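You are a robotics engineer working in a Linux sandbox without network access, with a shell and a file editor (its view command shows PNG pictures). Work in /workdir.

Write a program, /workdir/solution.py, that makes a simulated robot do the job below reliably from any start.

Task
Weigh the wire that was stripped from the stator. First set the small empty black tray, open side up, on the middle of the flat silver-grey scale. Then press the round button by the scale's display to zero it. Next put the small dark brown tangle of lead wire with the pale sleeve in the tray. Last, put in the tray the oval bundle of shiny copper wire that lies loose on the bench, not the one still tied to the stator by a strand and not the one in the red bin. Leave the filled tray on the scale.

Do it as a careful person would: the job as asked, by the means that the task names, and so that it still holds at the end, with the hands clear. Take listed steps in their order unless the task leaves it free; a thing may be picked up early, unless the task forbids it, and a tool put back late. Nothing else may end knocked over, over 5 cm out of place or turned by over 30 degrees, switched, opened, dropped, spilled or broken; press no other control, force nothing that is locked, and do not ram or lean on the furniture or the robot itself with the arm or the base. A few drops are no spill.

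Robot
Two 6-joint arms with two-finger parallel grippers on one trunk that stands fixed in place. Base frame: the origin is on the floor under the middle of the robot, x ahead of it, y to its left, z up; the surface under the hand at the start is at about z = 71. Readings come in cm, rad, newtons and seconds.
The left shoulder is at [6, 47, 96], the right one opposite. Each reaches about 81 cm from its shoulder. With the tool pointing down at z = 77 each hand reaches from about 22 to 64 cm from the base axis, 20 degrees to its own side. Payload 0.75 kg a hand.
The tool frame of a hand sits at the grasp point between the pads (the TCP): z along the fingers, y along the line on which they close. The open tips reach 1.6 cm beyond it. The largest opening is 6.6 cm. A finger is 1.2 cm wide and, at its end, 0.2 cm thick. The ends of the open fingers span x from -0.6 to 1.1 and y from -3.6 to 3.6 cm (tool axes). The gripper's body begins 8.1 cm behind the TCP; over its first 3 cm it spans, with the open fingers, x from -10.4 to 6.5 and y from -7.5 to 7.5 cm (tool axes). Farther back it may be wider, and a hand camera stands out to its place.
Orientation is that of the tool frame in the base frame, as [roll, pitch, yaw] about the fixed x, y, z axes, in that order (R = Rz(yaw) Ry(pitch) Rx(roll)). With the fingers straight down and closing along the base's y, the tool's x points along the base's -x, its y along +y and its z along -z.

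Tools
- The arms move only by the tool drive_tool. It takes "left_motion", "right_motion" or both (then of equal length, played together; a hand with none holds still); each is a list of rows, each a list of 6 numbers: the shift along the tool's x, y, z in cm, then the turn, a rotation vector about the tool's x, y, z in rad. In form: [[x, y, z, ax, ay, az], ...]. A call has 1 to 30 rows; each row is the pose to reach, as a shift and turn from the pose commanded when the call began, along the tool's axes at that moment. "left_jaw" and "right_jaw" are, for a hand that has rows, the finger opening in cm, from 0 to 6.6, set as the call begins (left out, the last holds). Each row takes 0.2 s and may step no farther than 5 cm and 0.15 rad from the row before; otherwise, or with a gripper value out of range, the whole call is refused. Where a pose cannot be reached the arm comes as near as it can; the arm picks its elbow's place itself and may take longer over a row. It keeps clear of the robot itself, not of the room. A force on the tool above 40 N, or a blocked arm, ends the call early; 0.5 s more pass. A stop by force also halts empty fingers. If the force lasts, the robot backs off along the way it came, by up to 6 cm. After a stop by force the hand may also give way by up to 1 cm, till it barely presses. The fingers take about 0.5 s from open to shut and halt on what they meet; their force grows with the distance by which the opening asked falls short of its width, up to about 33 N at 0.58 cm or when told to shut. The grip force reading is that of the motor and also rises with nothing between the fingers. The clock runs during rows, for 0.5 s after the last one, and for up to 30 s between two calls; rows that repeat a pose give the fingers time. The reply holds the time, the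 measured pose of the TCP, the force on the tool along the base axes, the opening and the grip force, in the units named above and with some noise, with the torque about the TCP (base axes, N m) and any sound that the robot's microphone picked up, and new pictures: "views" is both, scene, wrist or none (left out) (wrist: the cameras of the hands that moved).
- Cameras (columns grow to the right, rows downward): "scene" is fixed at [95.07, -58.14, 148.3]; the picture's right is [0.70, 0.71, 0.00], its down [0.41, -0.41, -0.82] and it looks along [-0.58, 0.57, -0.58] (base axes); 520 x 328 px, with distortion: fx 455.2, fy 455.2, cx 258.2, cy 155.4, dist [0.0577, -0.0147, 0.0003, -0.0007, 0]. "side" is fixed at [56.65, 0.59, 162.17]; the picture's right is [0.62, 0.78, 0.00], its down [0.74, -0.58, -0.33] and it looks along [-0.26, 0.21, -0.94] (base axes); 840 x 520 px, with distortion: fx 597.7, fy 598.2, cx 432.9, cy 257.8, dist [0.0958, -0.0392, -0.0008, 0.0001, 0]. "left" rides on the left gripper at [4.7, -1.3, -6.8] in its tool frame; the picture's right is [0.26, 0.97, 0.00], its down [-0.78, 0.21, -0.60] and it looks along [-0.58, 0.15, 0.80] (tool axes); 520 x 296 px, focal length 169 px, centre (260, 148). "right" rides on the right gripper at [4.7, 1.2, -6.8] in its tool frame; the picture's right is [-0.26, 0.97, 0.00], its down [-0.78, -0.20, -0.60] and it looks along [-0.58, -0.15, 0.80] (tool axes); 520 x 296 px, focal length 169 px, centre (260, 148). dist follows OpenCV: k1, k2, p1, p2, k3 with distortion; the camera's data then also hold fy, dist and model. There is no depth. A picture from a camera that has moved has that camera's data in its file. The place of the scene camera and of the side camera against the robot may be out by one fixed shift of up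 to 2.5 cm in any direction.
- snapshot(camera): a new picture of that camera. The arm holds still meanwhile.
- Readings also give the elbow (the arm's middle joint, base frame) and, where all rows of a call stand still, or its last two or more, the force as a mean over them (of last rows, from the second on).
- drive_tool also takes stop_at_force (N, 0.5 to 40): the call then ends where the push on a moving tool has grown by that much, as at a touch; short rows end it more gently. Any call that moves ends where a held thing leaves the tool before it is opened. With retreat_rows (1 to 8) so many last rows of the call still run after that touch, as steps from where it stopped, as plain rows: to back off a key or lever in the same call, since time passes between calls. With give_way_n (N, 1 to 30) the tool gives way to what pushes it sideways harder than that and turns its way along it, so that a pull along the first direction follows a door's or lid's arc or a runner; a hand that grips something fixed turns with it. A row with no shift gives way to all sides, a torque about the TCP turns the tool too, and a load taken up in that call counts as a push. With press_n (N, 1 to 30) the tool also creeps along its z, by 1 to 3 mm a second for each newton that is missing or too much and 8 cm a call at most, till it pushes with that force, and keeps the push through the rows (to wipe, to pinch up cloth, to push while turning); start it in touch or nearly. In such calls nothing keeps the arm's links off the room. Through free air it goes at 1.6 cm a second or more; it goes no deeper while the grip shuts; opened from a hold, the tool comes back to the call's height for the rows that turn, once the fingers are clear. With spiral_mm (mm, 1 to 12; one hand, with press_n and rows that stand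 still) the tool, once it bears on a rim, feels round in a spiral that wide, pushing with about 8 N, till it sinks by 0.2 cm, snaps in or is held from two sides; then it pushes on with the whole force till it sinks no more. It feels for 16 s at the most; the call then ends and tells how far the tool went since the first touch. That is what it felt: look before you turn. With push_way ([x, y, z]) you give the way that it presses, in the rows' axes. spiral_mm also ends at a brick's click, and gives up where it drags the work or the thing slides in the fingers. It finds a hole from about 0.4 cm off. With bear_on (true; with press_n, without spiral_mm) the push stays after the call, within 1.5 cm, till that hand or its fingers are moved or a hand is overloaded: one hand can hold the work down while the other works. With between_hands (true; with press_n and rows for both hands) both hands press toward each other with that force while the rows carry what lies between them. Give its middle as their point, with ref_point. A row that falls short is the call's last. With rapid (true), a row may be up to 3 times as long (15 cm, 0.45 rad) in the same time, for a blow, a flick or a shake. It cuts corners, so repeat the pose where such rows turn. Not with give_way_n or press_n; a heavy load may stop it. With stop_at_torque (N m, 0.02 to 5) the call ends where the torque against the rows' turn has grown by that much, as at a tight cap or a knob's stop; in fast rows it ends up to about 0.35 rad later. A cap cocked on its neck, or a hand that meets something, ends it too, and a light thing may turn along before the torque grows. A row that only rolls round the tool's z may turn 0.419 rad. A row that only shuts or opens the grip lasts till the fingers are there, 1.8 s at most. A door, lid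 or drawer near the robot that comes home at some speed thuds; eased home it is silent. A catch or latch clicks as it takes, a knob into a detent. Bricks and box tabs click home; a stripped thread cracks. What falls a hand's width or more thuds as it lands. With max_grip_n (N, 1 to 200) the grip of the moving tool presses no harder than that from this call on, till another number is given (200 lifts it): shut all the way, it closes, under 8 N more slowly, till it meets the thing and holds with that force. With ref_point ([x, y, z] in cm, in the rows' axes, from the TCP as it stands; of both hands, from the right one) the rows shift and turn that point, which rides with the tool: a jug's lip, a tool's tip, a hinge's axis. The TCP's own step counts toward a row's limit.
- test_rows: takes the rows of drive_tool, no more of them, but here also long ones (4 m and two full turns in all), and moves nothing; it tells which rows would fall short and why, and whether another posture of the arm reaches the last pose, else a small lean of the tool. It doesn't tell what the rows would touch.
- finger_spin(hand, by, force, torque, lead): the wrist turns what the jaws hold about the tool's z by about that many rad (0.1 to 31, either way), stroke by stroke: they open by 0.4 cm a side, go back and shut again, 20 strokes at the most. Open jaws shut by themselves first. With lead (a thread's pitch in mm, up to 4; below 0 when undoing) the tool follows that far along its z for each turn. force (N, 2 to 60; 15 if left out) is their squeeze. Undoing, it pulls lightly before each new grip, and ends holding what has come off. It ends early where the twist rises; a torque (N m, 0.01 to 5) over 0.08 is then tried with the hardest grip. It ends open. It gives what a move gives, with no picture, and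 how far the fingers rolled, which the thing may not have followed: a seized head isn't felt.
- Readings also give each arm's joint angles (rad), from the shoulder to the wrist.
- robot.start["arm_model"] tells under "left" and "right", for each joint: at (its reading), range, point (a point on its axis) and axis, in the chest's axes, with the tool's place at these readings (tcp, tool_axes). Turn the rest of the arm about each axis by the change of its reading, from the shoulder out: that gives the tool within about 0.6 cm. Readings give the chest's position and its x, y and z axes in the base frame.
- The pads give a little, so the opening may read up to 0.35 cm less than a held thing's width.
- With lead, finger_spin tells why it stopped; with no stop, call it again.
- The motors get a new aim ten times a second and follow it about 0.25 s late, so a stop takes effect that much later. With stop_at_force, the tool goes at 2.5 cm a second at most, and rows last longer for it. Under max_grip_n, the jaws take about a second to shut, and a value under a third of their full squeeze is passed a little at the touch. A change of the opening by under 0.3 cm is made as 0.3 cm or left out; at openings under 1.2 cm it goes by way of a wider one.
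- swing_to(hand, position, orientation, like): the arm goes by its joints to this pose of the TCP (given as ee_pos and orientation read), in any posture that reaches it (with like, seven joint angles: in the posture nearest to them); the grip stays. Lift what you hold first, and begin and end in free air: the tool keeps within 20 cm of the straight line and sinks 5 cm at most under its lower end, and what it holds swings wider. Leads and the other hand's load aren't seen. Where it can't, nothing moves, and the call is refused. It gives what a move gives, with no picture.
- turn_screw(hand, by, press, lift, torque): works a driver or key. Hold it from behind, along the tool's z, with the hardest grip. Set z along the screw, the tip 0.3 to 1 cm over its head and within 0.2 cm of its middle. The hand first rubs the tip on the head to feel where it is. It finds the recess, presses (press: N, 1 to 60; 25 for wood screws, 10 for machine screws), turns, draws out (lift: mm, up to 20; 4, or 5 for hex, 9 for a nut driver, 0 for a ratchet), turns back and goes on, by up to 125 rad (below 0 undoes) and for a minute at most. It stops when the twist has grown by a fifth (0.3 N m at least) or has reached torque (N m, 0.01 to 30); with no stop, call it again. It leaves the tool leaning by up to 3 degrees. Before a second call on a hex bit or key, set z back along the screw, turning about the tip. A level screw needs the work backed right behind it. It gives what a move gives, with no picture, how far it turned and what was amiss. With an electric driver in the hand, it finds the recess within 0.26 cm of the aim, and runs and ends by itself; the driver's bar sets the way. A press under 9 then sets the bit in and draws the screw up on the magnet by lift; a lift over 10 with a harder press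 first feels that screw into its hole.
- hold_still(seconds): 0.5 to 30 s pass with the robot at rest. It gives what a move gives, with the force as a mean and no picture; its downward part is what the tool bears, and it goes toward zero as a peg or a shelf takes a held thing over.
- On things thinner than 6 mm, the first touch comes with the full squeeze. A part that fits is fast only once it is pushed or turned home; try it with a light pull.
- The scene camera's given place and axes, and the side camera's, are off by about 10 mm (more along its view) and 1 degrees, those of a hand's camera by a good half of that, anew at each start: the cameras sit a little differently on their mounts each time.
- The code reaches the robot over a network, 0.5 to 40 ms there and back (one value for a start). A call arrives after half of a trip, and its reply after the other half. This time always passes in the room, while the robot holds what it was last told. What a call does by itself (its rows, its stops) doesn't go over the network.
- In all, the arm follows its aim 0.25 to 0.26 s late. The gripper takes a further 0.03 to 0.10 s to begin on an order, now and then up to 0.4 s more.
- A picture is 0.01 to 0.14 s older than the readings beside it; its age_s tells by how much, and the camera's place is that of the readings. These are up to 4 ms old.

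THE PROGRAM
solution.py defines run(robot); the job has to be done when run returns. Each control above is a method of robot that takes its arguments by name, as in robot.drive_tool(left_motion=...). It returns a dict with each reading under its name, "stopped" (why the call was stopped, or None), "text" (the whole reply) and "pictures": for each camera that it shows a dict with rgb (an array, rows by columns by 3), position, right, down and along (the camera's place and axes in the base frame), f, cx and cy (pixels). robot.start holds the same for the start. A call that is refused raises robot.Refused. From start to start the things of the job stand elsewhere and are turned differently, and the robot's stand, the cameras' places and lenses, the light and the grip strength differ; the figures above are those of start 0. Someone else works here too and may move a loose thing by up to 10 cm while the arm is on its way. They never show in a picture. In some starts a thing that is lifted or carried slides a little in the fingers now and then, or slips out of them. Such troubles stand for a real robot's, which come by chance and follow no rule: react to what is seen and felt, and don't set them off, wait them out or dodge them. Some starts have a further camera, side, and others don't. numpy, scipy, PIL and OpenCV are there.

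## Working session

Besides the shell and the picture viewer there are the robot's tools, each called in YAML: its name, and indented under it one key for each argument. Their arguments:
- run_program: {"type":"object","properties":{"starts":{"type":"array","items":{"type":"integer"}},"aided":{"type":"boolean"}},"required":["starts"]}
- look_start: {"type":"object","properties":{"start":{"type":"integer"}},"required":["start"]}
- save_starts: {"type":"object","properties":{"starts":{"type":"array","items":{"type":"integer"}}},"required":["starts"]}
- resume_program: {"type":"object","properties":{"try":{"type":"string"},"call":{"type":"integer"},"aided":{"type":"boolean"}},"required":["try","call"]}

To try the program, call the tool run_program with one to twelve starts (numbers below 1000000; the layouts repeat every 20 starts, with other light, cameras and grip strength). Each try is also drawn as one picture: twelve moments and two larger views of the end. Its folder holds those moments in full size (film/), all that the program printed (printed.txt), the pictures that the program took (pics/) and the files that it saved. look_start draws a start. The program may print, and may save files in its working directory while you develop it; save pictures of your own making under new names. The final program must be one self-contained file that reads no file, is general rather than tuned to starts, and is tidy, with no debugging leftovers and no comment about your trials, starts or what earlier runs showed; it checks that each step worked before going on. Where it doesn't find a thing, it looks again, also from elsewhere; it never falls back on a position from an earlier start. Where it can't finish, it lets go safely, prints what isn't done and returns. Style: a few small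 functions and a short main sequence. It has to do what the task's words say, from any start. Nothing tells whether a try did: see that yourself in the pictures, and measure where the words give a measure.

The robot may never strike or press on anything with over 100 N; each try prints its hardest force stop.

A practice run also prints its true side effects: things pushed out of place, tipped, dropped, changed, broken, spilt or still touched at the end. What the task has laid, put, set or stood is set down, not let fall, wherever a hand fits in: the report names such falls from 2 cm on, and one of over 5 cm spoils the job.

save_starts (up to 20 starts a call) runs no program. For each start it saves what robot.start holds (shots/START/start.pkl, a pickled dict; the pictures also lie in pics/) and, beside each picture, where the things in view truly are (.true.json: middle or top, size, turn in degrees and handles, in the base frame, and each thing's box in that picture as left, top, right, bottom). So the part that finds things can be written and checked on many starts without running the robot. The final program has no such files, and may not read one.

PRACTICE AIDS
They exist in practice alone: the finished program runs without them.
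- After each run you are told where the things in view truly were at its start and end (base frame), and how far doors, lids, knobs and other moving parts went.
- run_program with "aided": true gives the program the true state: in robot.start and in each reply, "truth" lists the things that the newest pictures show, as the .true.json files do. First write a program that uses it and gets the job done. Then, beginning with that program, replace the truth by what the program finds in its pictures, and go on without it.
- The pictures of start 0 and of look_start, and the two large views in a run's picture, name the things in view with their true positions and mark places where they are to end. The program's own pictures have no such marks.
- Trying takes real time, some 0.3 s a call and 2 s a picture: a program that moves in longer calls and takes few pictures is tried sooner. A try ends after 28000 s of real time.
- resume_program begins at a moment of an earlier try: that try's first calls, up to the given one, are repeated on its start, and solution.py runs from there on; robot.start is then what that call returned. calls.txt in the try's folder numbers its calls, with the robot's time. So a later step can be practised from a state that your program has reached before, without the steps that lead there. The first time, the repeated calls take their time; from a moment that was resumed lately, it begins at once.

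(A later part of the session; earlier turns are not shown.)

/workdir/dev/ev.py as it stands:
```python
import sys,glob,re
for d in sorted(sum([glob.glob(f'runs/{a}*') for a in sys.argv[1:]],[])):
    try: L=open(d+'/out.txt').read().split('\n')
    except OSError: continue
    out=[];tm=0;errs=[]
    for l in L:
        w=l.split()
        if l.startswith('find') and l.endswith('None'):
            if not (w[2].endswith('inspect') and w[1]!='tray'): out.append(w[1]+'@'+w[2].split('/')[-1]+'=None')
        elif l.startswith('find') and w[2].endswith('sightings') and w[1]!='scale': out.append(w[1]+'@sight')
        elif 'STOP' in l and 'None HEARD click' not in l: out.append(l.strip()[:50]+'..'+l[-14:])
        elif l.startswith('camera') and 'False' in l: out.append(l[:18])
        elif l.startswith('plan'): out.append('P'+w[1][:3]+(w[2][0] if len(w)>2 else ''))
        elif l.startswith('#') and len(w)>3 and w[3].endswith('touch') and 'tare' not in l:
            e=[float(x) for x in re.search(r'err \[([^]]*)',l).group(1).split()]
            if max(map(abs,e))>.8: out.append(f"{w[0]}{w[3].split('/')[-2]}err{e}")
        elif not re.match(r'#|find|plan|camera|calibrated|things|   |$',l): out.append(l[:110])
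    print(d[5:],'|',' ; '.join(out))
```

```bash
cd /workdir; python dev/ev.py 014 | cut -c1-330; grep -n "STOP st" -B6 -A8 runs/014_start519/out.txt | cut -c1-210
```

```text
014_start477 | Ptrar ; Ptanl ; Pbunl ; Done.
014_start519 | tangle@survey=None ; bundle@survey=None ; Ptrar ; Ptanl ; #48 STOP stopped in row 1 (left hand): the force o..one HEARD None ; Trouble with 'put the tangle in the tray': stopped in row 1 (left hand): the force on the tool passed its limi ; Ptanl ; #57 STOP stopped in row 1 (left hand): the force o..one HEARD None 
014_start586 | Ptral ; Trouble with 'set the tray on the scale': the grip missed the tray ; Ptral ; Ptral ; #38 STOP stopped in row 7 (left hand): the held th..one HEARD None ; Ptral ; tray@approach=None ; tray@sight ; Ptral ; Trouble with 'set the tray on the scale': the tray isn't seen at its place ; Ptral ; #57carryerr[0.2, -
014_start628 | Ptrar ; Ptanl ; Ptanl ; Pbunl ; Done.
014_start649 | Ptrar ; Ptrar ; Ptanl ; Pbunl ; #70set_downerr[0.4, -0.46, 1.67] ; Done.
014_start670 | Ptrar ; Ptanl ; #56set_downerr[0.06, -0.15, 0.82] ; Pbunl ; bundle@approach=None ; bundle@sight ; Pbunl ; Done.
014_start691 | Ptrar ; Ptanl ; #54set_downerr[0.1, -0.24, 1.18] ; Pbunl ; Done.
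014_start712 | stator@survey=None ; stator@sight ; Ptrar ; Ptanl ; #58set_downerr[0.16, -0.31, 0.95] ; Pbunl ; Done.
014_start733 | Ptrar ; Ptanl ; Pbunl ; Done.
014_start755 | Ptrar ; #25 STOP stopped in row 5 (right hand): the held t..one HEARD None ; Trouble with 'set the tray on the scale': stopped in row 5 (right hand): the held thing left the tool; the com ; Ptrar ; #40set_downerr[0.34, 0.15, 0.81] ; Ptanl ; Pbunl ; Done.
014_start776 | Ptrar ; Ptanl ; Pbunl ; Done.
014_start798 | Ptrar ; Ptanl ; Pbunl ; Done.
60-plan tangle left pick [39.3  42.24 72.77] z [-0.02 -0.25 -0.97] x [-0.1  -0.96  0.25] place [39.34  6.73 74.95] z [-0.17  0.17 -0.97] x [-0.69  0.69  0.25]
61-#43 t91 l persist/put/approach/look_from/travel 24 to [39.51 44.37 81.66] err [ 0.01 -0.6  -0.24] deg [-2.3  0.4 -0.1] F [13.6 -0.8 -6. ] gap 6.56
62-find tangle persist/put/approach [39.08 41.5  71.   88.61]
63-#45 grip 5.0 -> 4.96 0.0
64-#46 t94 l persist/put/carry/move 4 to [39.12 43.31 77.61] err [-0.06  0.05  0.12] deg [-0.2  0.  -0.1] F [2.1 2.2 6.1] gap 4.96
65-#47 t97 l persist/put/carry/touch 9 to [39.09 42.07 72.77] err [0.14 0.17 0.22] deg [0.1 0.1 0. ] F [-8.8  3.4 16. ] gap 5.06
66:   #48 STOP stopped in row 1 (left hand): the force on the tool passed its limit at 40 N (the readings are from after the stop); the commanded pose is now the measured one HEARD None
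67-#49 grip 3.98 -> 3.96 0.0
68-#50 t101 l persist/put/carry/let_go/move 6 to [39.03 42.18 80.  ] err [-0.12  0.02 -0.19] deg [-0.2  0.2 -0.2] F [  0.6  -0.7 -11.1] gap 3.96
69-Trouble with 'put the tangle in the tray': stopped in row 1 (left hand): the force on the tool passed its limit at 40 N (the readings are from after the stop); the commanded pose is now the measured one
70-plan tangle left pick [38.89 42.18 72.77] z [-0.01 -0.25 -0.97] x [-0.02 -0.97  0.25] place [39.34  6.73 74.95] z [-0.17  0.17 -0.97] x [-0.69  0.69  0.25]
71-#51 t103 l persist/put/approach/look_from/travel 2 to [38.94 44.32 81.66] err [0.06 0.07 0.03] deg [ 0.2 -0.2  0.2] F [ 1.7 -0.3 -9.7] gap 3.96
72-#52 grip 6.6 -> 6.56 0.0
73-find tangle persist/put/approach [38.77 41.54 71.   86.27]
74-#54 grip 5.0 -> 5.04 0.0
75-#55 t108 l persist/put/carry/move 4 to [38.88 43.35 77.61] err [-0.3   0.01 -0.06] deg [-0.2  0.8  0.3] F [-1.3  1.1  5.5] gap 5.04
76-#56 t110 l persist/put/carry/touch 8 to [38.8  42.11 72.77] err [0.36 0.11 0.25] deg [-0.1 -0.5  0. ] F [-10.9   3.2  13. ] gap 5.12
77-   TRUTH lead wire tangle [40.0, 41.2, 72.2] -94.0 0
78:   #57 STOP stopped in row 1 (left hand): the force on the tool passed its limit at 51 N (the readings are from after the stop); the commanded pose is now the measured one HEARD None
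79-#58 grip 4.62 -> 4.32 0.1
80-#59 t114 l persist/put/carry/let_go/move 6 to [37.91 42.29 79.99] err [ 0.15  0.02 -0.21] deg [ 0.2 -0.1 -0.1] F [ -0.7  -0.3 -11. ] gap 4.64
81-Trouble with 'put the tangle in the tray': stopped in row 1 (left hand): the force on the tool passed its limit at 51 N (the readings are from after the stop); the commanded pose is now the measured one
82-plan tangle left pick [38.31 42.23 72.77] z [-0.02 -0.25 -0.97] x [-0.07 -0.97  0.25] place [39.34  0.35 74.95] z [-0.17 -0.17 -0.97] x [-0.69 -0.69  0.25]
83-#60 t116 l persist/put/approach/look_from/travel 2 to [38.46 44.37 81.66] err [ 0.05 -0.12  0.14] deg [ 0.1 -0.3  0. ] F [ 6.1  0.4 -8. ] gap 4.64
84-#61 grip 6.6 -> 6.6 0.0
85-find tangle persist/put/approach [38.34 41.59 71.   81.79]
86-#63 grip 5.0 -> 5.0 0.0
```

```bash
cd /workdir; sed -n '/^plan tray/,/view_display/p' runs/014_start586/out.txt | cut -c1-200; echo; sed -n '/^plan tray/,/view_display/p' runs/014_start755/out.txt | cut -c1-200
```

```text
plan tray left pick [ 32.92 -12.39  73.64] z [ 0.15 -0.45 -0.88] x [-0.28  0.83 -0.48] place [38.07 12.75 75.44] z [-0.01 -0.48 -0.88] x [ 0.02  0.88 -0.48]
#18 t35 l persist/put/approach/look_from/travel 17 to [34.92  1.33 87.11] err [-0.1   0.22 -0.79] deg [1.3 0.4 0.2] F [-7.7 10.8  2.9] gap 6.6
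find tray persist/put/approach [ 38.91 -10.56  71.   107.49]
#20 grip 3.6 -> 3.59 0.1
   TRUTH small tray [30.5, -6.5, 72.5] 109.0 0
#21 t40 l persist/put/carry/move 12 to [ 32.21 -10.3   78.02] err [ 0.15  0.07 -0.16] deg [ 0.3 -0.3  0.1] F [-7.2 15.4  4.7] gap 3.59
#22 t42 l persist/put/carry/touch 8 to [ 32.93 -12.58  73.64] err [-0.03  0.14 -0.  ] deg [-0.1  0.1  0.1] F [-11.2  23.1   6.6] gap 3.59
#23 grip 0.0 -> 0.0 22.8
#24 grip 2.0 -> 2.0 0.0
#25 t48 l persist/put/carry/let_go/move 6 to [ 32.91 -12.52  80.66] err [-0.04  0.13 -0.58] deg [ 0.3  0.1 -0.2] F [  9.  -19.5  -7.5] gap 2.0
Trouble with 'set the tray on the scale': the grip missed the tray
plan tray left pick [ 32.91 -12.5   73.64] z [ 0.14 -0.46 -0.88] x [-0.26  0.84 -0.48] place [38.07 12.75 75.44] z [-0.01 -0.48 -0.88] x [ 0.02  0.88 -0.48]
#26 t50 l persist/put/approach/look_from/travel 6 to [35.2   1.18 87.11] err [0.01 0.05 0.22] deg [-0.6  0.6 -0.1] F [ 11.5 -16.1  -4.7] gap 2.0
#27 grip 6.6 -> 6.6 0.1
find tray persist/put/approach [ 31.92  -6.84  71.   107.15]
plan tray left pick [38.03 -5.22 73.68] z [ 0.07 -0.24 -0.97] x [-0.29  0.93 -0.25] place [50.69 12.39 75.48] z [-0.   -0.25 -0.97] x [ 0.02  0.97 -0.25]
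#29 t54 l persist/put/approach/look_from/travel 4 to [29.61  0.67 89.64] err [0.12 0.22 0.15] deg [ 0.  -0.6  0.3] F [-7.  14.7 -3. ] gap 6.6
find tray persist/put/approach [ 32.24  -6.51  71.   107.92]
#31 grip 3.6 -> 3.59 0.2
#32 t59 l persist/put/carry/move 12 to [37.94 -3.64 78.52] err [-0.19 -0.38  0.23] deg [-0.3  0.1 -0.2] F [-14.4  21.2   3.4] gap 3.59
#33 t60 l persist/put/carry/move 1 to [37.94 -3.64 78.52] err [ 0.28 -0.06  0.18] deg [-0.1 -0.2  0.2] F [  9.8 -16.4  -4.6] gap 3.59
#34 t62 l persist/put/carry/touch 9 to [38.32 -4.82 73.68] err [-0.14  0.23 -0.09] deg [ 0.3  0.1 -0. ] F [-11.7  19.9   6.5] gap 3.59
#35 grip 0.0 -> 0.34 28.9
   TRUTH small tray [30.3, -6.0, 75.0] 109.0 2
#36 t65 l persist/put/carry/move 4 to [38.32 -4.82 77.68] err [-0.46  0.57 -1.63] deg [ 1.6  1.1 -0.2] F [  2.8  -3.6 -10.9] gap 0.34
   TRUTH small tray [31.0, -6.7, 77.1] 109.0 1
#37 t66 l persist/put/carry/move 2 to [38.32 -4.82 77.68] err [ 0.19 -0.12  0.52] deg [-0.4 -0.6 -0.2] F [ 5.2 -9.9 -8.7] gap 0.34
   TRUTH small tray [36.5, 1.1, 73.8] 107.0 8
   #38 STOP stopped in row 7 (left hand): the held thing left the tool; the commanded pose is now the measured one HEARD None
#39 t70 l persist/put/carry/set_down/travel/travel 1 to [50.69 12.39 77.68] err [-0.25 -0.01  0.07] deg [0.1 0.2 0.2] F [-12.1   8.9   3.9] gap 0.0
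#40 t72 l persist/put/carry/set_down/touch 4 to [50.69 12.39 75.38] err [ 0.02  0.1  -0.31] deg [-0.   0.3  0.1] F [-17.1  10.5   6.6] gap 0.0
#41 grip 2.0 -> 2.0 0.0
#42 t75 l persist/put/carry/let_go/move 6 to [50.84 12.46 82.05] err [-0.03  0.18 -0.85] deg [ 0.4  0.8 -0.3] F [-2.5  1.2 -9.4] gap 2.0
#43 t78 l persist/put/inspect/look_at/look_from/travel 7 to [44.39 19.77 95.8 ] err [0.17 0.13 0.44] deg [-0.5 -0.6  0. ] F [ 17.6 -12.3  -0.3] gap 2.0
#44 grip 6.6 -> 6.6 0.0
find scale persist/put/inspect [42.14 13.06 72.8  -0.67]
find tray persist/put/inspect [ 37.41   0.19  71.   105.77]
find tangle persist/put/inspect None
find bundle persist/put/inspect None
plan tray left pick [38.07 12.54 75.42] z [ 0.  0. -1.] x [0.02 1.   0.  ] place [38.07 12.47 75.42] z [ 0.  0. -1.] x [0.02 1.   0.  ]
#46 t81 l persist/put/inspect/approach/look_from/travel 2 to [44.44 15.86 92.8 ] err [-0.03  0.11  0.23] deg [ 0.2 -0.2  0.2] F [-15.1  12.5  -1.7] gap 6.6
find tray persist/put/inspect/approach None
#48 t87 l persist/put/inspect/approach/sightings/park/travel 20 to [ 34.28  44.02 102.27] err [-0.16 -0.04  0.08] deg [-0.8 -0.4 -0.2] F [13.8 -2.2  2.5] gap 6.6
find tray persist/put/inspect/approach/sightings [ 37.97   1.05  71.   105.75]
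plan tray left pick [32.01 -1.07 73.62] z [ 0.  0. -1.] x [-0.27  0.96  0.  ] place [38.07 12.47 75.42] z [ 0.  0. -1.] x [0.02 1.   0.  ]
#50 t92 l persist/put/inspect/approach/look_from/travel 16 to [37.16  3.94 91.  ] err [ 0.32  0.38 -0.77] deg [1.  0.2 0.2] F [-11.8  17.6  -1.7] gap 6.6
find tray persist/put/inspect/approach [ 38.03   1.13  71.   105.51]
Trouble with 'set the tray on the scale': the tray isn't seen at its place
plan tray left pick [32.07 -0.96 73.62] z [ 0.  0. -1.] x [-0.27  0.96  0.  ] place [38.07 12.47 75.42] z [ 0.  0. -1.] x [0.02 1.   0.  ]
#52 t93 l persist/put/approach/look_from/travel 1 to [37.23  4.02 91.  ] err [-0.14  0.13 -0.52] deg [0.8 0.4 0.1] F [ 16.1 -21.2   0. ] gap 6.6
find tray persist/put/approach [ 38.1    1.09  71.   105.48]
#54 grip 3.6 -> 3.59 0.2
#55 t98 l persist/put/carry/move 12 to [32.13 -1.   78.62] err [ 0.11 -0.18  0.58] deg [-0.4 -0.2  0.2] F [-8.4 18.6  4.6] gap 3.59
#56 t99 l persist/put/carry/move 1 to [32.13 -1.   78.62] err [ 0.01 -0.16  0.08] deg [-0.2 -0.1 -0.1] F [ 1.8 -3.9  5.2] gap 3.59
   TRUTH small tray [36.8, 0.5, 73.7] 107.0 8
#57 t101 l persist/put/carry/touch 9 to [32.13 -1.   73.62] err [ 0.2  -0.52  0.84] deg [-0.5 -0.8 -0.2] F [-5.7 11.7 13.1] gap 3.59
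#58 grip 0.0 -> 0.34 29.3
   TRUTH small tray [36.5, 1.2, 75.5] 106.0 10
#59 t105 l persist/put/carry/move 4 to [32.13 -1.   77.62] err [ 0.02  0.25 -1.1 ] deg [ 0.9  0.2 -0.5] F [ 11.1 -22.1 -10.2] gap 0.34
   TRUTH small tray [36.5, 0.9, 76.7] 106.0 9
#60 t106 l persist/put/carry/move 1 to [32.13 -1.   77.62] err [-0.04 -0.01  0.15] deg [-0.1  0.2  0.3] F [ 12.5 -24.2  -9.6] gap 0.34
   TRUTH small tray [42.7, 12.7, 76.8] 90.0 8
#61 t108 l persist/put/carry/set_down/travel 6 to [38.07 12.47 77.62] err [-0.23 -0.05  0.16] deg [-0.3  0.3  0.3] F [ 12.6 -16.4  -8.7] gap 0.34
   TRUTH small tray [43.2, 12.5, 75.1] 90.0 6
#62 t109 l persist/put/carry/set_down/touch 4 to [38.07 12.47 75.32] err [ 0.34 -0.19  0.71] deg [-1.2 -0.5 -0.2] F [-11.2  10.9   6.4] gap 0.34
   TRUTH small tray [43.3, 12.6, 74.3] 89.0 0
#63 grip 2.0 -> 2.03 0.1
#64 t113 l persist/put/carry/let_go/move 7 to [38.52 12.37 82.9 ] err [0.13 0.12 0.25] deg [-0.3 -0.4  0.1] F [-3.4  0.5 -9.8] gap 2.03
#65 t115 l persist/put/inspect/look_at/look_from/travel 6 to [44.39 19.77 95.8 ] err [ 0.12  0.21 -0.11] deg [-0.8  0.2 -0.3] F [-1.3 -0.5 -9.6] gap 2.03
#66 grip 6.6 -> 6.6 0.0
find scale persist/put/inspect [42.1  13.12 72.8  -0.75]
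find tray persist/put/inspect [44.4  12.58 72.8  88.51]
find tangle persist/put/inspect None
find bundle persist/put/inspect None
#68 t122 l persist/tare/view_display/look_from/travel 20 to [34.31  7.45 82.57] err [ 0.14 -0.28  0.37] deg [ 0.5 -0.4 -0.2] F [-8.5 12.7  2.5] gap 6.6

plan tray right pick [ 32.97 -25.31  73.64] z [ 0.47 -0.09 -0.88] x [-0.86  0.17 -0.48] place [45.39 -1.41 75.44] z [ 0.48 -0.   -0.88] x [-0.88  0.   -0.48]
#18 t34 l persist/put/approach/look_from/park/travel 6 to [ 30.56  42.77 102.04] err [-0.01  0.02 -0.18] deg [-0.6  0.6  0.3] F [-11.4  -1.5  -5.4] gap 6.6
#19 t38 r persist/put/approach/look_from/travel 13 to [ 22.28 -15.72  87.11] err [ 0.28 -0.26 -0.35] deg [-1.  -0.1 -0.4] F [ -2.1 -10.8   1.7] gap 6.6
find tray persist/put/approach [ 34.22 -18.58  71.    78.41]
#21 grip 3.6 -> 3.61 0.1
#22 t43 r persist/put/carry/move 13 to [ 30.53 -25.29  78.02] err [-0.    0.05 -0.09] deg [-0.1  0.1  0.5] F [0.2 2.3 6.5] gap 3.61
#23 t46 r persist/put/carry/touch 8 to [ 32.88 -25.77  73.64] err [-0.08  0.12 -0.01] deg [ 0.1  0.2 -0.5] F [-6.6 -4.6  8. ] gap 3.61
#24 grip 0.0 -> 0.35 23.3
   #25 STOP stopped in row 5 (right hand): the held thing left the tool; the commanded pose is now the measured one HEARD None
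#26 grip 2.0 -> 2.0 0.0
#27 t53 r persist/put/carry/let_go/move 6 to [ 32.59 -25.63  84.51] err [-0.02 -0.07 -0.05] deg [ 0.  -0.3  0. ] F [-0.6 -1.5 -9.8] gap 2.0
Trouble with 'set the tray on the scale': stopped in row 5 (right hand): the held thing left the tool; the commanded pose is now the measured one
plan tray right pick [ 32.67 -25.6   73.64] z [ 0.47 -0.1  -0.88] x [-0.86  0.19 -0.48] place [45.39 -1.41 75.44] z [ 0.48 -0.   -0.88] x [-0.88  0.   -0.48]
#28 t57 r persist/put/approach/look_from/travel 6 to [ 22.15 -15.84  87.11] err [ 0.26 -0.14 -0.25] deg [-0.4 -0.2  0. ] F [ -1.5 -12.7   0.3] gap 2.0
#29 grip 6.6 -> 6.6 0.1
find tray persist/put/approach [ 34.27 -18.81  71.    77.46]
#31 grip 3.6 -> 3.61 0.0
#32 t64 r persist/put/carry/move 13 to [ 30.47 -25.46  78.02] err [-0.29  0.23  0.15] deg [ 0.1  0.1 -0.2] F [0.5 3.6 5.9] gap 3.61
#33 t67 r persist/put/carry/touch 9 to [ 32.81 -25.98  73.64] err [-0.02  0.01 -0.06] deg [-0.1  0.1  0.3] F [-5.9 -4.5  8.2] gap 3.61
#34 grip 0.0 -> 0.35 22.8
   TRUTH small tray [36.6, -16.6, 76.3] -102.0 0
#35 t70 r persist/put/carry/move 4 to [ 32.81 -25.98  77.64] err [-0.08 -0.05 -0.24] deg [0.1 0.5 0.3] F [  6.2   7.9 -13. ] gap 0.35
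   TRUTH small tray [47.6, 7.6, 75.4] -90.0 3
#36 t73 r persist/put/carry/set_down/travel 10 to [45.39 -1.41 77.64] err [-0.   -0.27 -0.54] deg [-0.7  0.6 -0.2] F [-15.5 -24.5   3.1] gap 0.35
   TRUTH small tray [47.3, 7.8, 75.1] -90.0 3
#37 t74 r persist/put/carry/set_down/move 1 to [45.39 -1.41 77.64] err [-0.25 -0.12 -0.85] deg [-0.9  0.1  0.2] F [14.2 20.  -9.3] gap 0.35
   TRUTH small tray [47.5, 8.2, 76.4] -90.0 3
#38 t75 r persist/put/carry/set_down/move 1 to [45.39 -1.41 77.64] err [-0.11  0.28  0.28] deg [ 0.5 -0.4  0.3] F [17.9 27.7 -8.5] gap 0.35
   TRUTH small tray [47.6, 7.9, 76.3] -90.0 2
#39 t76 r persist/put/carry/set_down/move 1 to [45.39 -1.41 77.64] err [-0.04 -0.08  0.25] deg [ 0.3  0.3 -0.1] F [-2.7 -4.6 -0.4] gap 0.35
   TRUTH small tray [47.9, 8.1, 74.7] -90.0 3
#40 t78 r persist/put/carry/set_down/touch 5 to [45.39 -1.41 75.34] err [0.34 0.15 0.81] deg [ 0.4 -0.6  0.1] F [-12.5 -17.    6.8] gap 0.35
   TRUTH small tray [48.0, 8.0, 74.3] -90.0 0
#41 grip 2.0 -> 1.96 0.2
#42 t82 r persist/put/carry/let_go/move 7 to [45.78 -1.24 83.26] err [ 0.03  0.03 -0.09] deg [ 0.   0.  -0.3] F [-0.8  0.2 -7.9] gap 1.96
#43 t87 r persist/put/inspect/look_at/look_from/park/travel 19 to [ 30.13 -46.28 102.12] err [ 0.06 -0.11  0.35] deg [ 1.6 -1.1  0.5] F [ 2.7  1.3 -8.9] gap 1.96
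#44 t91 l persist/put/inspect/look_at/look_from/travel 14 to [38.27  5.9  95.8 ] err [ 0.18  0.35 -0.49] deg [ 1.4 -0.4  0. ] F [-16.6  18.9  -7. ] gap 6.6
find scale persist/put/inspect [ 43.52   5.73  72.8  358.95]
find tray persist/put/inspect [45.52  5.71 72.8  89.14]
find tangle persist/put/inspect None
find bundle persist/put/inspect None
#46 t93 l persist/tare/view_display/look_from/travel 6 to [35.28  0.41 82.57] err [ 0.11 -0.06  0.14] deg [0.1 0.  0.4] F [-13.1  19.3   1.8] gap 6.6
```

```bash
cd /workdir; wc -l dev/p*.py; cat dev/mk.sh; cat dev/p2_motion.py
```

```text
  311 dev/p1_before.py
  313 dev/p1_vision.py
  181 dev/p2_motion.py
  419 dev/p3_task.py
   21 dev/pe.py
    6 dev/pick.py
 1251 total
#!/bin/bash
cd /workdir
if [ "$1" = final ]; then cat dev/p1_vision.py dev/p2_motion.py dev/p3_task.py > solution.py
else cat dev/p1_vision.py dev/p2_motion.py dev/p3_task.py dev/wrap.py > solution.py; fi
python -c "import solution" && wc -l solution.py


# ---------------------------------------------------------------- the arms

OPEN = 6.6
TIP = np.array([0.42, 0.0, 1.52])  # middle of the fingers' ends, in the tool frame
JOINTS = [0, 1, 3, 4, 5, 6]
FRICTION = np.radians([0.1, 0.95, 0.35, 0.15, 0.15, 0.1])  # how far each joint trails its aim


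class Failed(Exception):
    """A step didn't work."""


def pointing(yaw, pitch=0.0, roll=0.0):
    """Tool axes: fingers down and camera toward yaw, rolled about that line, then pitched forward."""
    return turn(UP * yaw) @ np.diag([-1.0, 1.0, -1.0]) @ turn([roll, 0, 0]) @ turn([0, -pitch, 0])


def camera_mount(view):
    """How far a hand's camera sits off its given place, from where it sees the ends of the open fingers, or None."""
    corners = np.array([[1.44, 4.41, -1], [0.9, 3.4, 1.52], [0.9, 3.27, 1.52],
                        [-0.05, 3.27, 1.52], [-1.76, 3.7, -3.5]])
    pieces = [(a + share * (b - a), b - a, -side * GREY) for side in (1, -1)
              for a, b in corners[[[0, 1], [2, 3], [3, 4]]] * [1, side, 1] for share in np.linspace(0.15, 0.85, 12)]
    edges, spread = [np.array(part) for part in zip(*pieces)], [0.6, 0.6, 0.6, 0.008, 0.008, 0.008]
    fits = [snap(view, edges, view.eye, spread, (first, 12, 6, 3, 2)) for first in (12, 20, 30)]
    change, share = max(fits, key=lambda fit: fit[1])
    return change if share > 0.85 else None


def finger_shapes(gap):
    """Points round each finger, in the tool frame."""
    sections = [(-0.05, 0.9, 0.15, 1.52), (-0.9, 1.45, 1.2, -1), (-1.8, 2.0, 3.3, -3.5), (-2.6, 2.4, 4.3, -6)]
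    shape = np.array([(x, gap / 2 + y, z) for *xs, thick, z in sections for x in xs for y in (0, thick)])
    return shape, shape * [1, -1, 1]


BODY = np.vstack([lattice((-3.5, 0, 3.5), np.linspace(-7.5, 7.5, 7), (-8, -11, -14)),  # slide of the fingers
                  lattice((-7, -10.4), (-3.3, 0, 3.3), (-8, -11, -14)),  # plate
                  lattice([6.5], (-3, 0, 3), (-6, -9, -12)),  # camera
                  lattice((-3.5, 3.5), (-3.5, 3.5), (-17, -20, -23))])  # wrist


class Hand:
    """One arm. Its poses are (position, rotation) pairs in the scale's frame."""

    def __init__(self, robot, side):
        self.robot, self.side, self.reply = robot, side, robot.start
        model, chest = robot.start["arm_model"][side], np.array(robot.start["chest position"])
        self.zero, self.limits, points, self.axes = (np.array(model[key])[JOINTS]
                                                     for key in ("at", "range", "point", "axis"))
        self.points, self.tcp, self.tool = points + chest, model["tcp"] + chest, np.transpose(model["tool_axes"])
        self.shoulder = self.points[1]
        self.limits += [0.08, -0.08]
        self.limits[[2, 4], 0] = 0.3  # elbow and wrist stay bent
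        self.shift, self.twist = np.zeros(3), np.eye(3)  # from the pose that is read to the true one
        self.mount = None  # from the camera's given place on the hand to the true one, once that is known
        self.joints, self.lag = self.reading("joint angles")[JOINTS], np.zeros(6)  # what it was last aimed at
        self.view(robot.start["pictures"][side])

    def reading(self, name):
        return np.array(self.reply[f"{self.side}_{name}"])

    def read_pose(self):
        return self.reading("ee_pos"), Rotation.from_euler("xyz", self.reading("orientation")).as_matrix()

    def pose(self):
        position, rotation = self.read_pose()
        return position + self.shift, self.twist @ rotation

    def effort(self, goal):
        """A cost for going and turning to a pose."""
        position, rotation = self.pose()
        return apart(position, goal[0]) / 50 + np.linalg.norm(turn_between(rotation, goal[1])) / 4

    def strain(self, pose):
        """A cost for stretching the arm: its friction then reads as a force large enough to stop it."""
        wrist = pose[0] - self.shift - 20 * self.twist.T @ pose[1][:, 2]
        return max(np.linalg.norm(wrist - self.shoulder) - 58, 0) ** 2

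    def forward(self, joints):
        """Position, rotation and Jacobian of the tool at these joint angles, as they would be read."""
        rotation, offset, axes, points = np.eye(3), np.zeros(3), [], []
        for axis, point, angle in zip(self.axes, self.points, joints - self.zero):
            axes.append(rotation @ axis)
            points.append(rotation @ point + offset)
            rotation = rotation @ turn(axis * angle)
            offset = points[-1] - rotation @ point
        position = rotation @ self.tcp + offset
        return position, rotation @ self.tool, np.hstack([np.cross(axes, position - points), axes]).T

    def solve(self, pose, joints=None):
        """Joint angles for a pose, and whether they reach it."""
        position, rotation = pose[0] - self.shift, self.twist.T @ pose[1]
        if joints is None:
            joints = np.array([0, 0, 1.6, 0, 1.5, 0.0])
            joints[0] = self.axes[0, 2] * np.arctan2(*(position - self.shoulder)[1::-1])
            joints[5] = np.sign(self.axes[5, 2]) * turn_between(self.forward(joints)[1], rotation)[2]
        for _ in range(25):
            here, axes, jacobian = self.forward(joints)
            error = np.r_[(position - here) / 30, turn_between(axes, rotation)]
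            if abs(error).max() < 1e-4:
                return joints, True
            jacobian[:3] /= 30
            step = np.linalg.solve(jacobian.T @ jacobian + 1e-4 * np.eye(6), jacobian.T @ error)
            joints = np.clip(joints + step / max(1, abs(step).max() / 0.4), *self.limits.T)
        return joints, False

    def line(self, goal, bow=(0, 0, 0), pace=4.5):
        """Poses on the way to the goal, easing in and out and swerving by bow. The wrist turns where it has room."""
        position, rotation, jacobian = self.forward(self.joints)
        position, rotation = position + self.shift, self.twist @ rotation
        yaw = jacobian[5] @ (self.solve(goal)[0] - self.joints)
        tilt = turn_between(turn(UP * yaw) @ rotation, goal[1])
        length = np.linalg.norm(goal[0] - position) + 2 * np.linalg.norm(bow)
        count = int(1.6 * max(length / pace, np.linalg.norm(tilt + UP * yaw) / 0.13)) + 1
        return [(position + t * (goal[0] - position) + (1 - (2 * t - 1) ** 4) * np.array(bow),
                 turn(t * tilt) @ turn(UP * yaw * t) @ rotation)
                for t in 0.5 - 0.5 * np.cos(np.pi * np.arange(1, count + 1) / count)]

    def drive(self, rows, **options):
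        try:
            self.reply = self.robot.drive_tool(**{f"{self.side}_motion": np.array(rows).tolist()}, **options)
            trouble = self.reply["stopped"]
        except self.robot.Refused as refusal:
            trouble = str(refusal)
        if trouble:
            self.joints, self.lag = self.reading("joint angles")[JOINTS], np.zeros(6)
            raise Failed(trouble)

    def follow(self, poses, touching=False):
        """Drive through the poses, aiming each joint ahead by what its friction holds it back."""
        for first in range(0, len(poses), 29):
            origin, axes, _ = self.forward(self.joints + self.lag)
            rows = [np.zeros(6)]
            for pose in poses[first:first + 29]:
                before, self.joints = self.joints, self.solve(pose, self.joints)[0]
                change = self.joints - before
                self.lag = np.where(abs(change) > 6e-4, FRICTION * np.sign(change), self.lag)
                position, rotation, _ = self.forward(self.joints + self.lag)
                step = np.r_[(position - origin) @ axes, turn_between(axes, rotation) @ axes] - rows[-1]
                rows.append(rows[-1] + step / max(1, np.linalg.norm(step[:3]) / 4.9, np.linalg.norm(step[3:]) / 0.148))
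            self.drive(rows[1:] + rows[-1:])
        if not touching:  # in free air, the next move makes up for what this one missed
            self.joints = self.reading("joint angles")[JOINTS]

    def move(self, goal, within=1.0):
        """Go straight to a pose in free air, and correct a miss."""
        for _ in range(3):
            if np.linalg.norm(goal[0] - self.pose()[0]) > within:
                self.follow(self.line(goal, pace=2))

    def touch(self, goal):
        """Go gently to a pose at which the hand may bear on something."""
        self.follow(self.line(goal, pace=1), touching=True)

    def grip(self, gap):
        self.drive(np.zeros((5, 6)), **{f"{self.side}_jaw": float(min(gap, OPEN))})

    def view(self, picture):
        """The hand's picture in the tool frame."""
        position, rotation = self.read_pose()
        view = View(picture).moved(rotation.T, position, np.zeros(3))
        if self.mount is None:
            self.mount = camera_mount(view)
        return view if self.mount is None else view.nudged(self.mount, view.eye)

    def look(self):
        """A new picture in the scale's frame, without the fingers."""
        view = self.view(self.robot.snapshot(camera=self.side)["pictures"][self.side])
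        for finger in finger_shapes(self.reading("finger_gap")):
            view = view.without(np.vstack([finger + shift for shift in 0.25 * np.vstack([np.eye(3), -np.eye(3)])]))
        position, rotation = self.pose()
        return view.moved(rotation, np.zeros(3), position)

    def calibrate(self, view, true_view):
        """Correct the hand's pose by as much as its camera was off."""
        rotation, position = true_view.axes.T @ view.axes, self.pose()[0]
        self.shift = self.shift + rotation @ (position - view.eye) + true_view.eye - position
        self.twist = rotation @ self.twist
```

```bash
cd /workdir; cat dev/p3_task.py
```

```text
# ---------------------------------------------------------------- planning

def box(half_x, half_y, height, middle=(0, 0, 0)):
    return lattice((-half_x, half_x), (-half_y, half_y), (0, height)) + middle


def ovoid(half_x, half_y, height):
    ring = np.array([(half_x * np.cos(a), half_y * np.sin(a), 0) for a in np.arange(12) * np.pi / 6])
    return np.vstack([0.5 * ring, ring + UP * height / 2, 0.5 * ring + UP * height])


SHAPES = {  # each thing's convex parts, and the room to leave round them
    "bench": ([box(200, 200, -9)], 0.2),
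    "plinth": ([box(18, 62, 13)], 3.0),
    "scale": ([box(11, 8.5, -1.8)], 1.0),
    "tray": ([box(WALL / 2, TRAY[1], TRAY[2], (side * (TRAY[0] - WALL / 2), 0, 0)) for side in (1, -1)]
             + [box(TRAY[0], WALL / 2, TRAY[2], (0, side * (TRAY[1] - WALL / 2), 0)) for side in (1, -1)], 1.2),
    "stator": ([np.vstack([box(9.1, 3.8, 8, 4 * UP), box(5.3, 5.6, 16.1)])], 3.0),
    "tangle": ([ovoid(2.4, 1.2, 2.3)], 1.2),
    "bundle": ([ovoid(5.05, 2.5, 4.6)], 1.2)}
FIND = {"scale": find_scale, "stator": find_stator, "tray": find_tray, "tangle": find_tangle, "bundle": find_bundle}

# How a thing is taken: its width in the grip, the opening before, the height of the fingertips over its foot, where
# the hand looks from (in its own axes, from the foot's middle) and how high over the scale the thing is carried.
Hold = collections.namedtuple("Hold", "width opening tips hover lift")
HOLDS = {"tray": Hold(WALL, 3.6, 1.1, (3, 0, -20), 2.2),
         "tangle": Hold(2.4, 5.0, 0.4, (0, 0, -11), 5.1),
         "bundle": Hold(5.0, OPEN, 0.9, (2, 0, -13), 5.1)}


def offset(pose, step):
    """A tool pose shifted along its own axes."""
    return pose[0] + pose[1] @ step, pose[1]


def raised(pose, height):
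    return pose[0] + UP * height, pose[1]


def along_with(pose, old, new):
    """Where a tool pose goes when the thing that it holds goes from old to new."""
    rotation = turn(UP * (new[3] - old[3]))
    return rotation @ (pose[0] - old[:3]) + new[:3], rotation @ pose[1]


def within(points, pose, half_size):
    return np.all(abs((points - pose[:3]) @ turn(UP * pose[3]))[..., :2] < half_size[:2])


def turned(angle, period=np.pi):
    """The angle's distance from the nearest multiple of the period."""
    return (angle + period / 2) % period - period / 2


def body(name, pose):
    return placed(np.vstack(SHAPES[name][0]), pose)


def cargo(name, thing, pick):
    """Points round a thing, in the frame of the tool that takes it."""
    return (body(name, thing) - pick[0]) @ pick[1]


def hand_shape(gap, held=()):
    return np.vstack([BODY, *finger_shapes(gap), *held])


def hover(name, thing, pick):
    return offset((thing[:3], pick[1]), HOLDS[name].hover)


def grips(name, thing):
    """Ways to take a thing, as (cost, tool pose): the tray by the middle of a wall, wire across its length."""
    if name == "tray":
        ways = [(spot, yaw + flip, 0, 0) for flip in (0, np.pi) for side in (1, -1) for spot, yaw in
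                (((0, side * (TRAY[1] - WALL / 2), 2), 0), ((side * (TRAY[0] - WALL / 2), 0, 2), np.pi / 2))]
    else:
        ways = [((0, 0, HOLDS[name].width / 2), flip, askew, roll)
                for flip, askew, roll in lattice((0, np.pi), (-0.3, 0, 0.3), (-0.4, -0.2, 0, 0.2, 0.4))]
    for (spot, yaw, askew, roll), pitch in itertools.product(ways, (-0.25, 0, 0.25, 0.5, 0.75)):
        rotation, middle = pointing(thing[3] + yaw + askew, pitch, roll), placed(spot, thing)
        lowest = 0.2 + abs(rotation[2, :2]) @ [0.5, HOLDS[name].opening / 2 - 0.5]
        tip = middle + rotation[:, 2] * (thing[2] + max(HOLDS[name].tips, lowest) - middle[2]) / rotation[2, 2]
        yield (pitch / 0.5) ** 2 + (roll / 0.25) ** 2 + (askew / 0.25) ** 2, (tip - rotation @ TIP, rotation)


def spots(name, things):
    """Places to set a thing down, as (cost, pose). The tangle goes to a corner, so that the bundle fits beside it."""
    if name == "tray":
        pan = placed(PAN, things["scale"])
        return [(0.3 * (k % 2 == 0), np.array([*pan, things["scale"][3] + k * np.pi / 2])) for k in range(4)]
    places = lattice((-3.6, 3.6), (-2.8, 2.8)) if name == "tangle" else lattice((-2, -1, 0, 1, 2), (-1.3, 0, 1.3))
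    return [(0, np.array([*placed((x, y, WALL), things["tray"]), things["tray"][3] + k * np.pi / 4]))
            for x, y in places for k in range(8)]


class Bench:
    """The hands, the fixed cameras and what is known of the things."""

    def __init__(self, robot):
        self.robot, self.hands = robot, [Hand(robot, side) for side in ("left", "right")]
        pictures = robot.start["pictures"]
        self.cameras = {camera: View(pictures[camera]) for camera in ("scene", "side") if camera in pictures}
        self.things = {"bench": np.array([0, 0, BENCH, 0]), "plinth": np.array([0, 0, BENCH, 0])}

    def ranked(self, options, shape, ignore=None, extra=0.0):
        """The options (cost, hand, poses) within reach, best first. It costs to bring the shape near things."""
        solids = [(ConvexHull(placed(part, pose)).equations, SHAPES[name][1] + extra)
                  for name, pose in self.things.items() if name != ignore for part in SHAPES[name][0]]
        costed = []
        for cost, hand, poses in options:
            points = np.vstack([shape @ rotation.T + position for position, rotation in poses])
            for planes, room in solids:
                clear = (points @ planes[:, :3].T + planes[:, 3]).max(axis=1).min()
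                cost += 2 * max(room - clear, 0) ** 2 + 20 * max(-clear, 0)
            costed.append((cost + max(map(hand.strain, poses)), hand, poses))
        for cost, hand, poses in sorted(costed, key=lambda option: option[0]):
            if all(hand.solve(pose)[1] for pose in poses):
                yield cost, hand, poses

    def best(self, options, shape, hands=None):
        """The hand and the poses of the best option (cost, poses), or None."""
        options = [(cost + hand.effort(poses[0]), hand, poses)
                   for cost, poses in options for hand in hands or self.hands]
        return next((option[1:] for option in self.ranked(options, shape)), None)

    def plan(self, name, thing):
        """The hand, the grip and the pose for letting go that suit each other best, or None."""
        hold, least, best = HOLDS[name], np.inf, None
        picks = [(cost + hand.effort(pick), hand, [pick, hover(name, thing, pick)])
                 for cost, pick in grips(name, thing) for hand in self.hands]
        for cost, hand, (pick, _) in itertools.islice(self.ranked(picks, hand_shape(hold.opening), name), 60):
            if cost >= least:
                break
            places = [(cost + extra, along_with(pick, thing, spot)) for extra, spot in spots(name, self.things)]
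            places = [(total, hand, [place, raised(place, 5)]) for total, place in places]
            shape = hand_shape(hold.width + 1.2, () if name == "tray" else cargo(name, thing, pick))
            for total, _, (place, _) in itertools.islice(self.ranked(places, shape, name), 1):
                if total < least:
                    least, best = total, (hand, pick, place)
        return best

    def travel(self, hand, goal, held=(), room=0.4):
        """Go to a pose by the lowest way that is clear. After one stop, go on with more room."""
        sideways = np.cross(UP, goal[0] - hand.pose()[0])
        sideways /= np.linalg.norm(sideways) + 1e-6
        bows = [side * sideways + up * UP for side in (0, -5, 5, -10, 10) for up in (0, 2, 5, 9, 14, 20)]
        options = [(np.linalg.norm(bow * [0.15, 0.15, 0.4]), hand, hand.line(goal, bow)) for bow in bows]
        ways = self.ranked(options, hand_shape(hand.reading("finger_gap"), held), extra=room)
        try:
            hand.follow(next(ways, options[0])[2])
        except Failed:
            if room > 1:
                raise
            self.travel(hand, goal, held, room + 1)

    def park(self, *hands):
        for hand in hands:
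            home = np.array([hand.shoulder[0] + 27, 0.95 * hand.shoulder[1], BENCH + 31]) + hand.shift
            if np.linalg.norm(hand.pose()[0] - home) > 4:
                self.travel(hand, (home, pointing(0)))

    def look_from(self, hand, pose):
        """Bring a hand to a pose, with the other one out of its way, and take a picture."""
        self.park(*(other for other in self.hands if other is not hand))
        self.travel(hand, pose)
        if hand.reading("finger_gap") < OPEN - 0.5:
            hand.grip(OPEN)
        return hand.look()

    def look_at(self, point, hands=None, distance=23):
        """A hand's picture of the place round a point, or None if that is out of reach."""
        options = [(4 * pitch, [offset((point[:3], pointing(yaw, pitch)), (7, 0, -distance))])
                   for yaw, pitch in lattice(np.arange(12) * np.pi / 6, (0, 0.25, 0.5))]
        best = self.best(options, hand_shape(OPEN), hands)
        return best and self.look_from(best[0], *best[1])

    def picture(self, camera):
        view = View(self.robot.snapshot(camera=camera)["pictures"][camera])
        view.eye, view.axes = self.cameras[camera].eye, self.cameras[camera].axes
        return view

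    def support(self, name, place):
        """The height of what a thing at this place lies on. The scale's own pose is that of its deck."""
        if name in ("tangle", "bundle") and "tray" in self.things and within(place[:3], self.things["tray"], TRAY):
            return self.things["tray"][2] + WALL
        return DECK if name == "scale" or within(place[:3], self.things["scale"], (11, 8.5)) else BENCH

    def find(self, name, view, middle, reach):
        """The pose of a thing that a picture shows within reach of the middle, or None."""
        if view is None:
            return None
        near = np.max(reach) < 15
        for other in ["stator"] if near else ["stator", "tray"]:  # their dark nooks look like the tangle
            if name == "tangle" and other in self.things:
                view = view.without(body(other, self.things[other]))
        height = self.support(name, middle) if near or name == "scale" else BENCH
        pose = FIND[name](view, np.array([*middle[:2], height]), reach)
        if pose is not None and self.support(name, pose) != height:
            pose = FIND[name](view, np.array([*pose[:2], self.support(name, pose)]), 6)
        return pose

    def sightings(self, name):
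        """Where a thing may be: as it was last seen, as the fixed cameras see it now, then as the hands do."""
        last = self.things.get(name)
        if last is not None:
            yield last
        self.park(*self.hands)
        middles = sorted(lattice((33, 49), range(-30, 60, 20), [BENCH]),
                         key=lambda middle: apart(middle, ZONE[0] if last is None else last))
        for pose in itertools.chain((self.find(name, self.picture(camera), *ZONE) for camera in self.cameras),
                                    (self.find(name, self.look_at(middle), middle, 18) for middle in middles)):
            if pose is not None:
                yield pose
        raise Failed(f"the {name} wasn't found")


# ---------------------------------------------------------------- the job

def calibrate(bench, hand):
    """Learn how a hand truly stands from pictures of the scale, one from afar and one from close by."""
    scale = bench.things["scale"]
    for shift in (0, 0, 0), (-3, -4, 1), (-3, 4, 1), (3, 0, 2):
        for distance in 23, 13:
            view = bench.look_at(scale[:3] + shift, [hand], distance)
            true_view = view and registered(view, scale, [2, 2, 2, 0.06, 0.06, 0.05])
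            if true_view is None or hand.mount is None:
                break
            hand.calibrate(view, true_view)
        else:
            return
    raise Failed(f"the {hand.side} hand's camera couldn't be calibrated")


def survey(bench):
    """Find the scale, calibrate the hands and the fixed cameras against it, and find the other things."""
    bench.things.pop("scale", None)
    scale = bench.things["scale"] = next(bench.sightings("scale"))
    for hand in bench.hands[::-1]:
        calibrate(bench, hand)
    bench.things["plinth"][:2] = bench.hands[0].shift[:2]
    bench.park(*bench.hands)
    for camera in bench.cameras:
        view = bench.picture(camera)
        view = bench.cameras[camera] = registered(view, scale, [2, 2, 2, 0.015, 0.015, 0.05]) or view
        for name in FIND:
            pose = None if name in bench.things else bench.find(name, view, *ZONE)
            if pose is not None:
                bench.things[name] = pose
    for pose in bench.sightings("stator"):
        pose = bench.find("stator", bench.look_at(pose[:3] + 12 * UP), pose, 10)
        if pose is not None:
            bench.things["stator"] = pose
            return


def approach(bench, name):
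    """Hover over a thing till it is seen where it was expected. Returns the plan for it."""
    for expected in bench.sightings(name):
        for _ in range(4):
            plan = bench.plan(name, expected)
            if plan is None:
                break
            hand, pick, place = plan
            bench.things[name] = expected
            pose = bench.find(name, bench.look_from(hand, hover(name, expected, pick)), expected, 10)
            if pose is None:
                break
            pose[3] = expected[3] + turned(pose[3] - expected[3])
            bench.things[name] = pose
            if apart(pose, expected) < 2 and abs(pose[3] - expected[3]) < 0.4:
                return hand, along_with(pick, expected, pose), place
            expected = pose


def holds(hand, name):
    return 0.3 * HOLDS[name].width < hand.reading("finger_gap") < HOLDS[name].width + 1.5


def set_down(bench, hand, pose, height, held):
    above = raised(pose, height - pose[0][2])
    bench.travel(hand, above, held)
    hand.move(above, within=0.3)
    hand.touch(raised(pose, -0.1))


def let_go(bench, hand, name, thing, pick):
    """Note where the thing that was taken with this grip should be now, open the fingers a little and rise."""
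    position, rotation = hand.pose()
    rotation = rotation @ pick[1].T
    place, yaw = rotation @ (thing[:3] - pick[0]) + position, np.arctan2(rotation[1, 0], rotation[0, 0])
    bench.things[name] = np.array([*place[:2], bench.support(name, place), thing[3] + yaw])
    hand.grip(max(hand.reading("finger_gap") + 1.2, 2))
    hand.move(raised(hand.pose(), 7), within=2)


def carry(bench, name, hand, pick, place):
    """Take a thing and set it down at its place. If that is hindered, it goes back to where it lay."""
    thing = bench.things[name]
    held, height = cargo(name, thing, pick), pick[0][2] - thing[2] + DECK + HOLDS[name].lift
    hand.grip(HOLDS[name].opening)
    hand.move(offset(pick, (0, 0, -5)), within=0.4)
    try:
        hand.touch(pick)
        hand.grip(0)
        if not holds(hand, name):
            raise Failed(f"the grip missed the {name}")
        del bench.things[name]
        hand.move(raised(pick, height - pick[0][2]))
        set_down(bench, hand, place, height, held)
    except Failed:
        if name not in bench.things and holds(hand, name):
            set_down(bench, hand, pick, height, held)
        raise
    finally:
        let_go(bench, hand, name, thing, pick)


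def inspect(bench):
    """Look at the scale from above and note where the things on it are. Returns the names of those seen."""
    pan = placed(PAN, bench.things["scale"])
    view = bench.look_at(pan)
    scale = bench.find("scale", view, pan, 12)
    if scale is not None and apart(scale, bench.things["scale"]) > 2.5:
        bench.things["scale"] = scale
    seen = []
    for name in HOLDS:
        pose = bench.find(name, view, pan, 10 if name == "tray" else 6)
        if pose is not None and name in bench.things and apart(pose, bench.things[name]) < 5:
            bench.things[name] = pose
            seen.append(name)
    if "tray" not in seen:
        approach(bench, "tray")
    return seen + ["tray"]


def in_place(things, name, slack=0.0):
    """Whether the tray stands square on the middle of the scale, or the wire lies inside the tray."""
    if name == "tray":
        return (apart(things["tray"], placed(PAN, things["scale"])) < 1.5 + slack
                and abs(turned(things["tray"][3] - things["scale"][3], np.pi / 2)) < 0.2 + 0.2 * slack)
    return within(0.8 * body(name, things[name]) + 0.2 * things[name][:3], things["tray"], TRAY + slack)


def put(bench, name):
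    """Bring a thing to its place, and see that it is there."""
    plan = approach(bench, name)
    if not in_place(bench.things, name):
        carry(bench, name, *plan)
        if name not in inspect(bench) or not in_place(bench.things, name):
            raise Failed(f"the {name} isn't seen at its place")


def keep(bench, *names):
    """Put back whichever of these things has been seen to leave its place."""
    for name in names:
        if not in_place(bench.things, name, slack=0.8):
            put(bench, name)


def view_display(bench, hand, pose):
    """A close picture of the scale's display and button, by which the hand is calibrated anew."""
    view = bench.look_from(hand, pose).without(placed(box(*TRAY) * [1.04, 1.04, 1.1], bench.things["tray"]))
    true_view = aligned(view, bench.things["scale"], [0.7, 0.7, 0.7, 0.02, 0.02, 0.02])
    if true_view is None:
        inspect(bench)
        raise Failed("the scale's button isn't seen")
    hand.calibrate(view, true_view)
    return true_view


def tare(bench):
    """Press the scale's button with the shut fingers till the display shows zero."""
    keep(bench, "tray")
    scale = bench.things["scale"]
    options = []
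    for yaw, pitch in lattice(np.arange(-3, 4) * 0.3, (0, 0.25, 0.5)):
        press = offset((placed(BUTTON, scale), pointing(scale[3] + yaw, pitch)), -TIP)
        options.append(((pitch / 0.25) ** 2 + yaw ** 2, [press, offset(press, (0, 0, -8))]))
    best = bench.best(options, hand_shape(0))
    if best is None:
        raise Failed("the scale's button is out of reach")
    hand, (press, above) = best
    view_display(bench, hand, above)
    for depth in 0.9, 1.3:
        hand.grip(0)
        hand.move(raised(press, 2), within=0.25)
        hand.touch(raised(press, -depth))
        hand.move(above)
        if shows_zero(view_display(bench, hand, above), scale):
            return
    raise Failed("the display doesn't show zero")


def persist(what, step, *arguments):
    """Try a step up to five times. Returns whether it worked."""
    for _ in range(5):
        try:
            step(*arguments)
            return True
        except Failed as trouble:
            print(f"Trouble with '{what}': {trouble}")
    return False


def run(robot):
    bench = Bench(robot)
    steps = [("find the scale and the stator", survey, bench),
             ("set the tray on the scale", put, bench, "tray"),
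             ("zero the scale", tare, bench),
             ("put the tangle in the tray", put, bench, "tangle"),
             ("put the bundle in the tray", put, bench, "bundle"),
             ("leave the filled tray on the scale", keep, bench, *HOLDS)]
    while steps and persist(*steps[0]):
        del steps[0]
    persist("clear the hands", bench.park, *bench.hands)
    print("Not done: " + "; ".join(step[0] for step in steps) if steps else "Done.")
```

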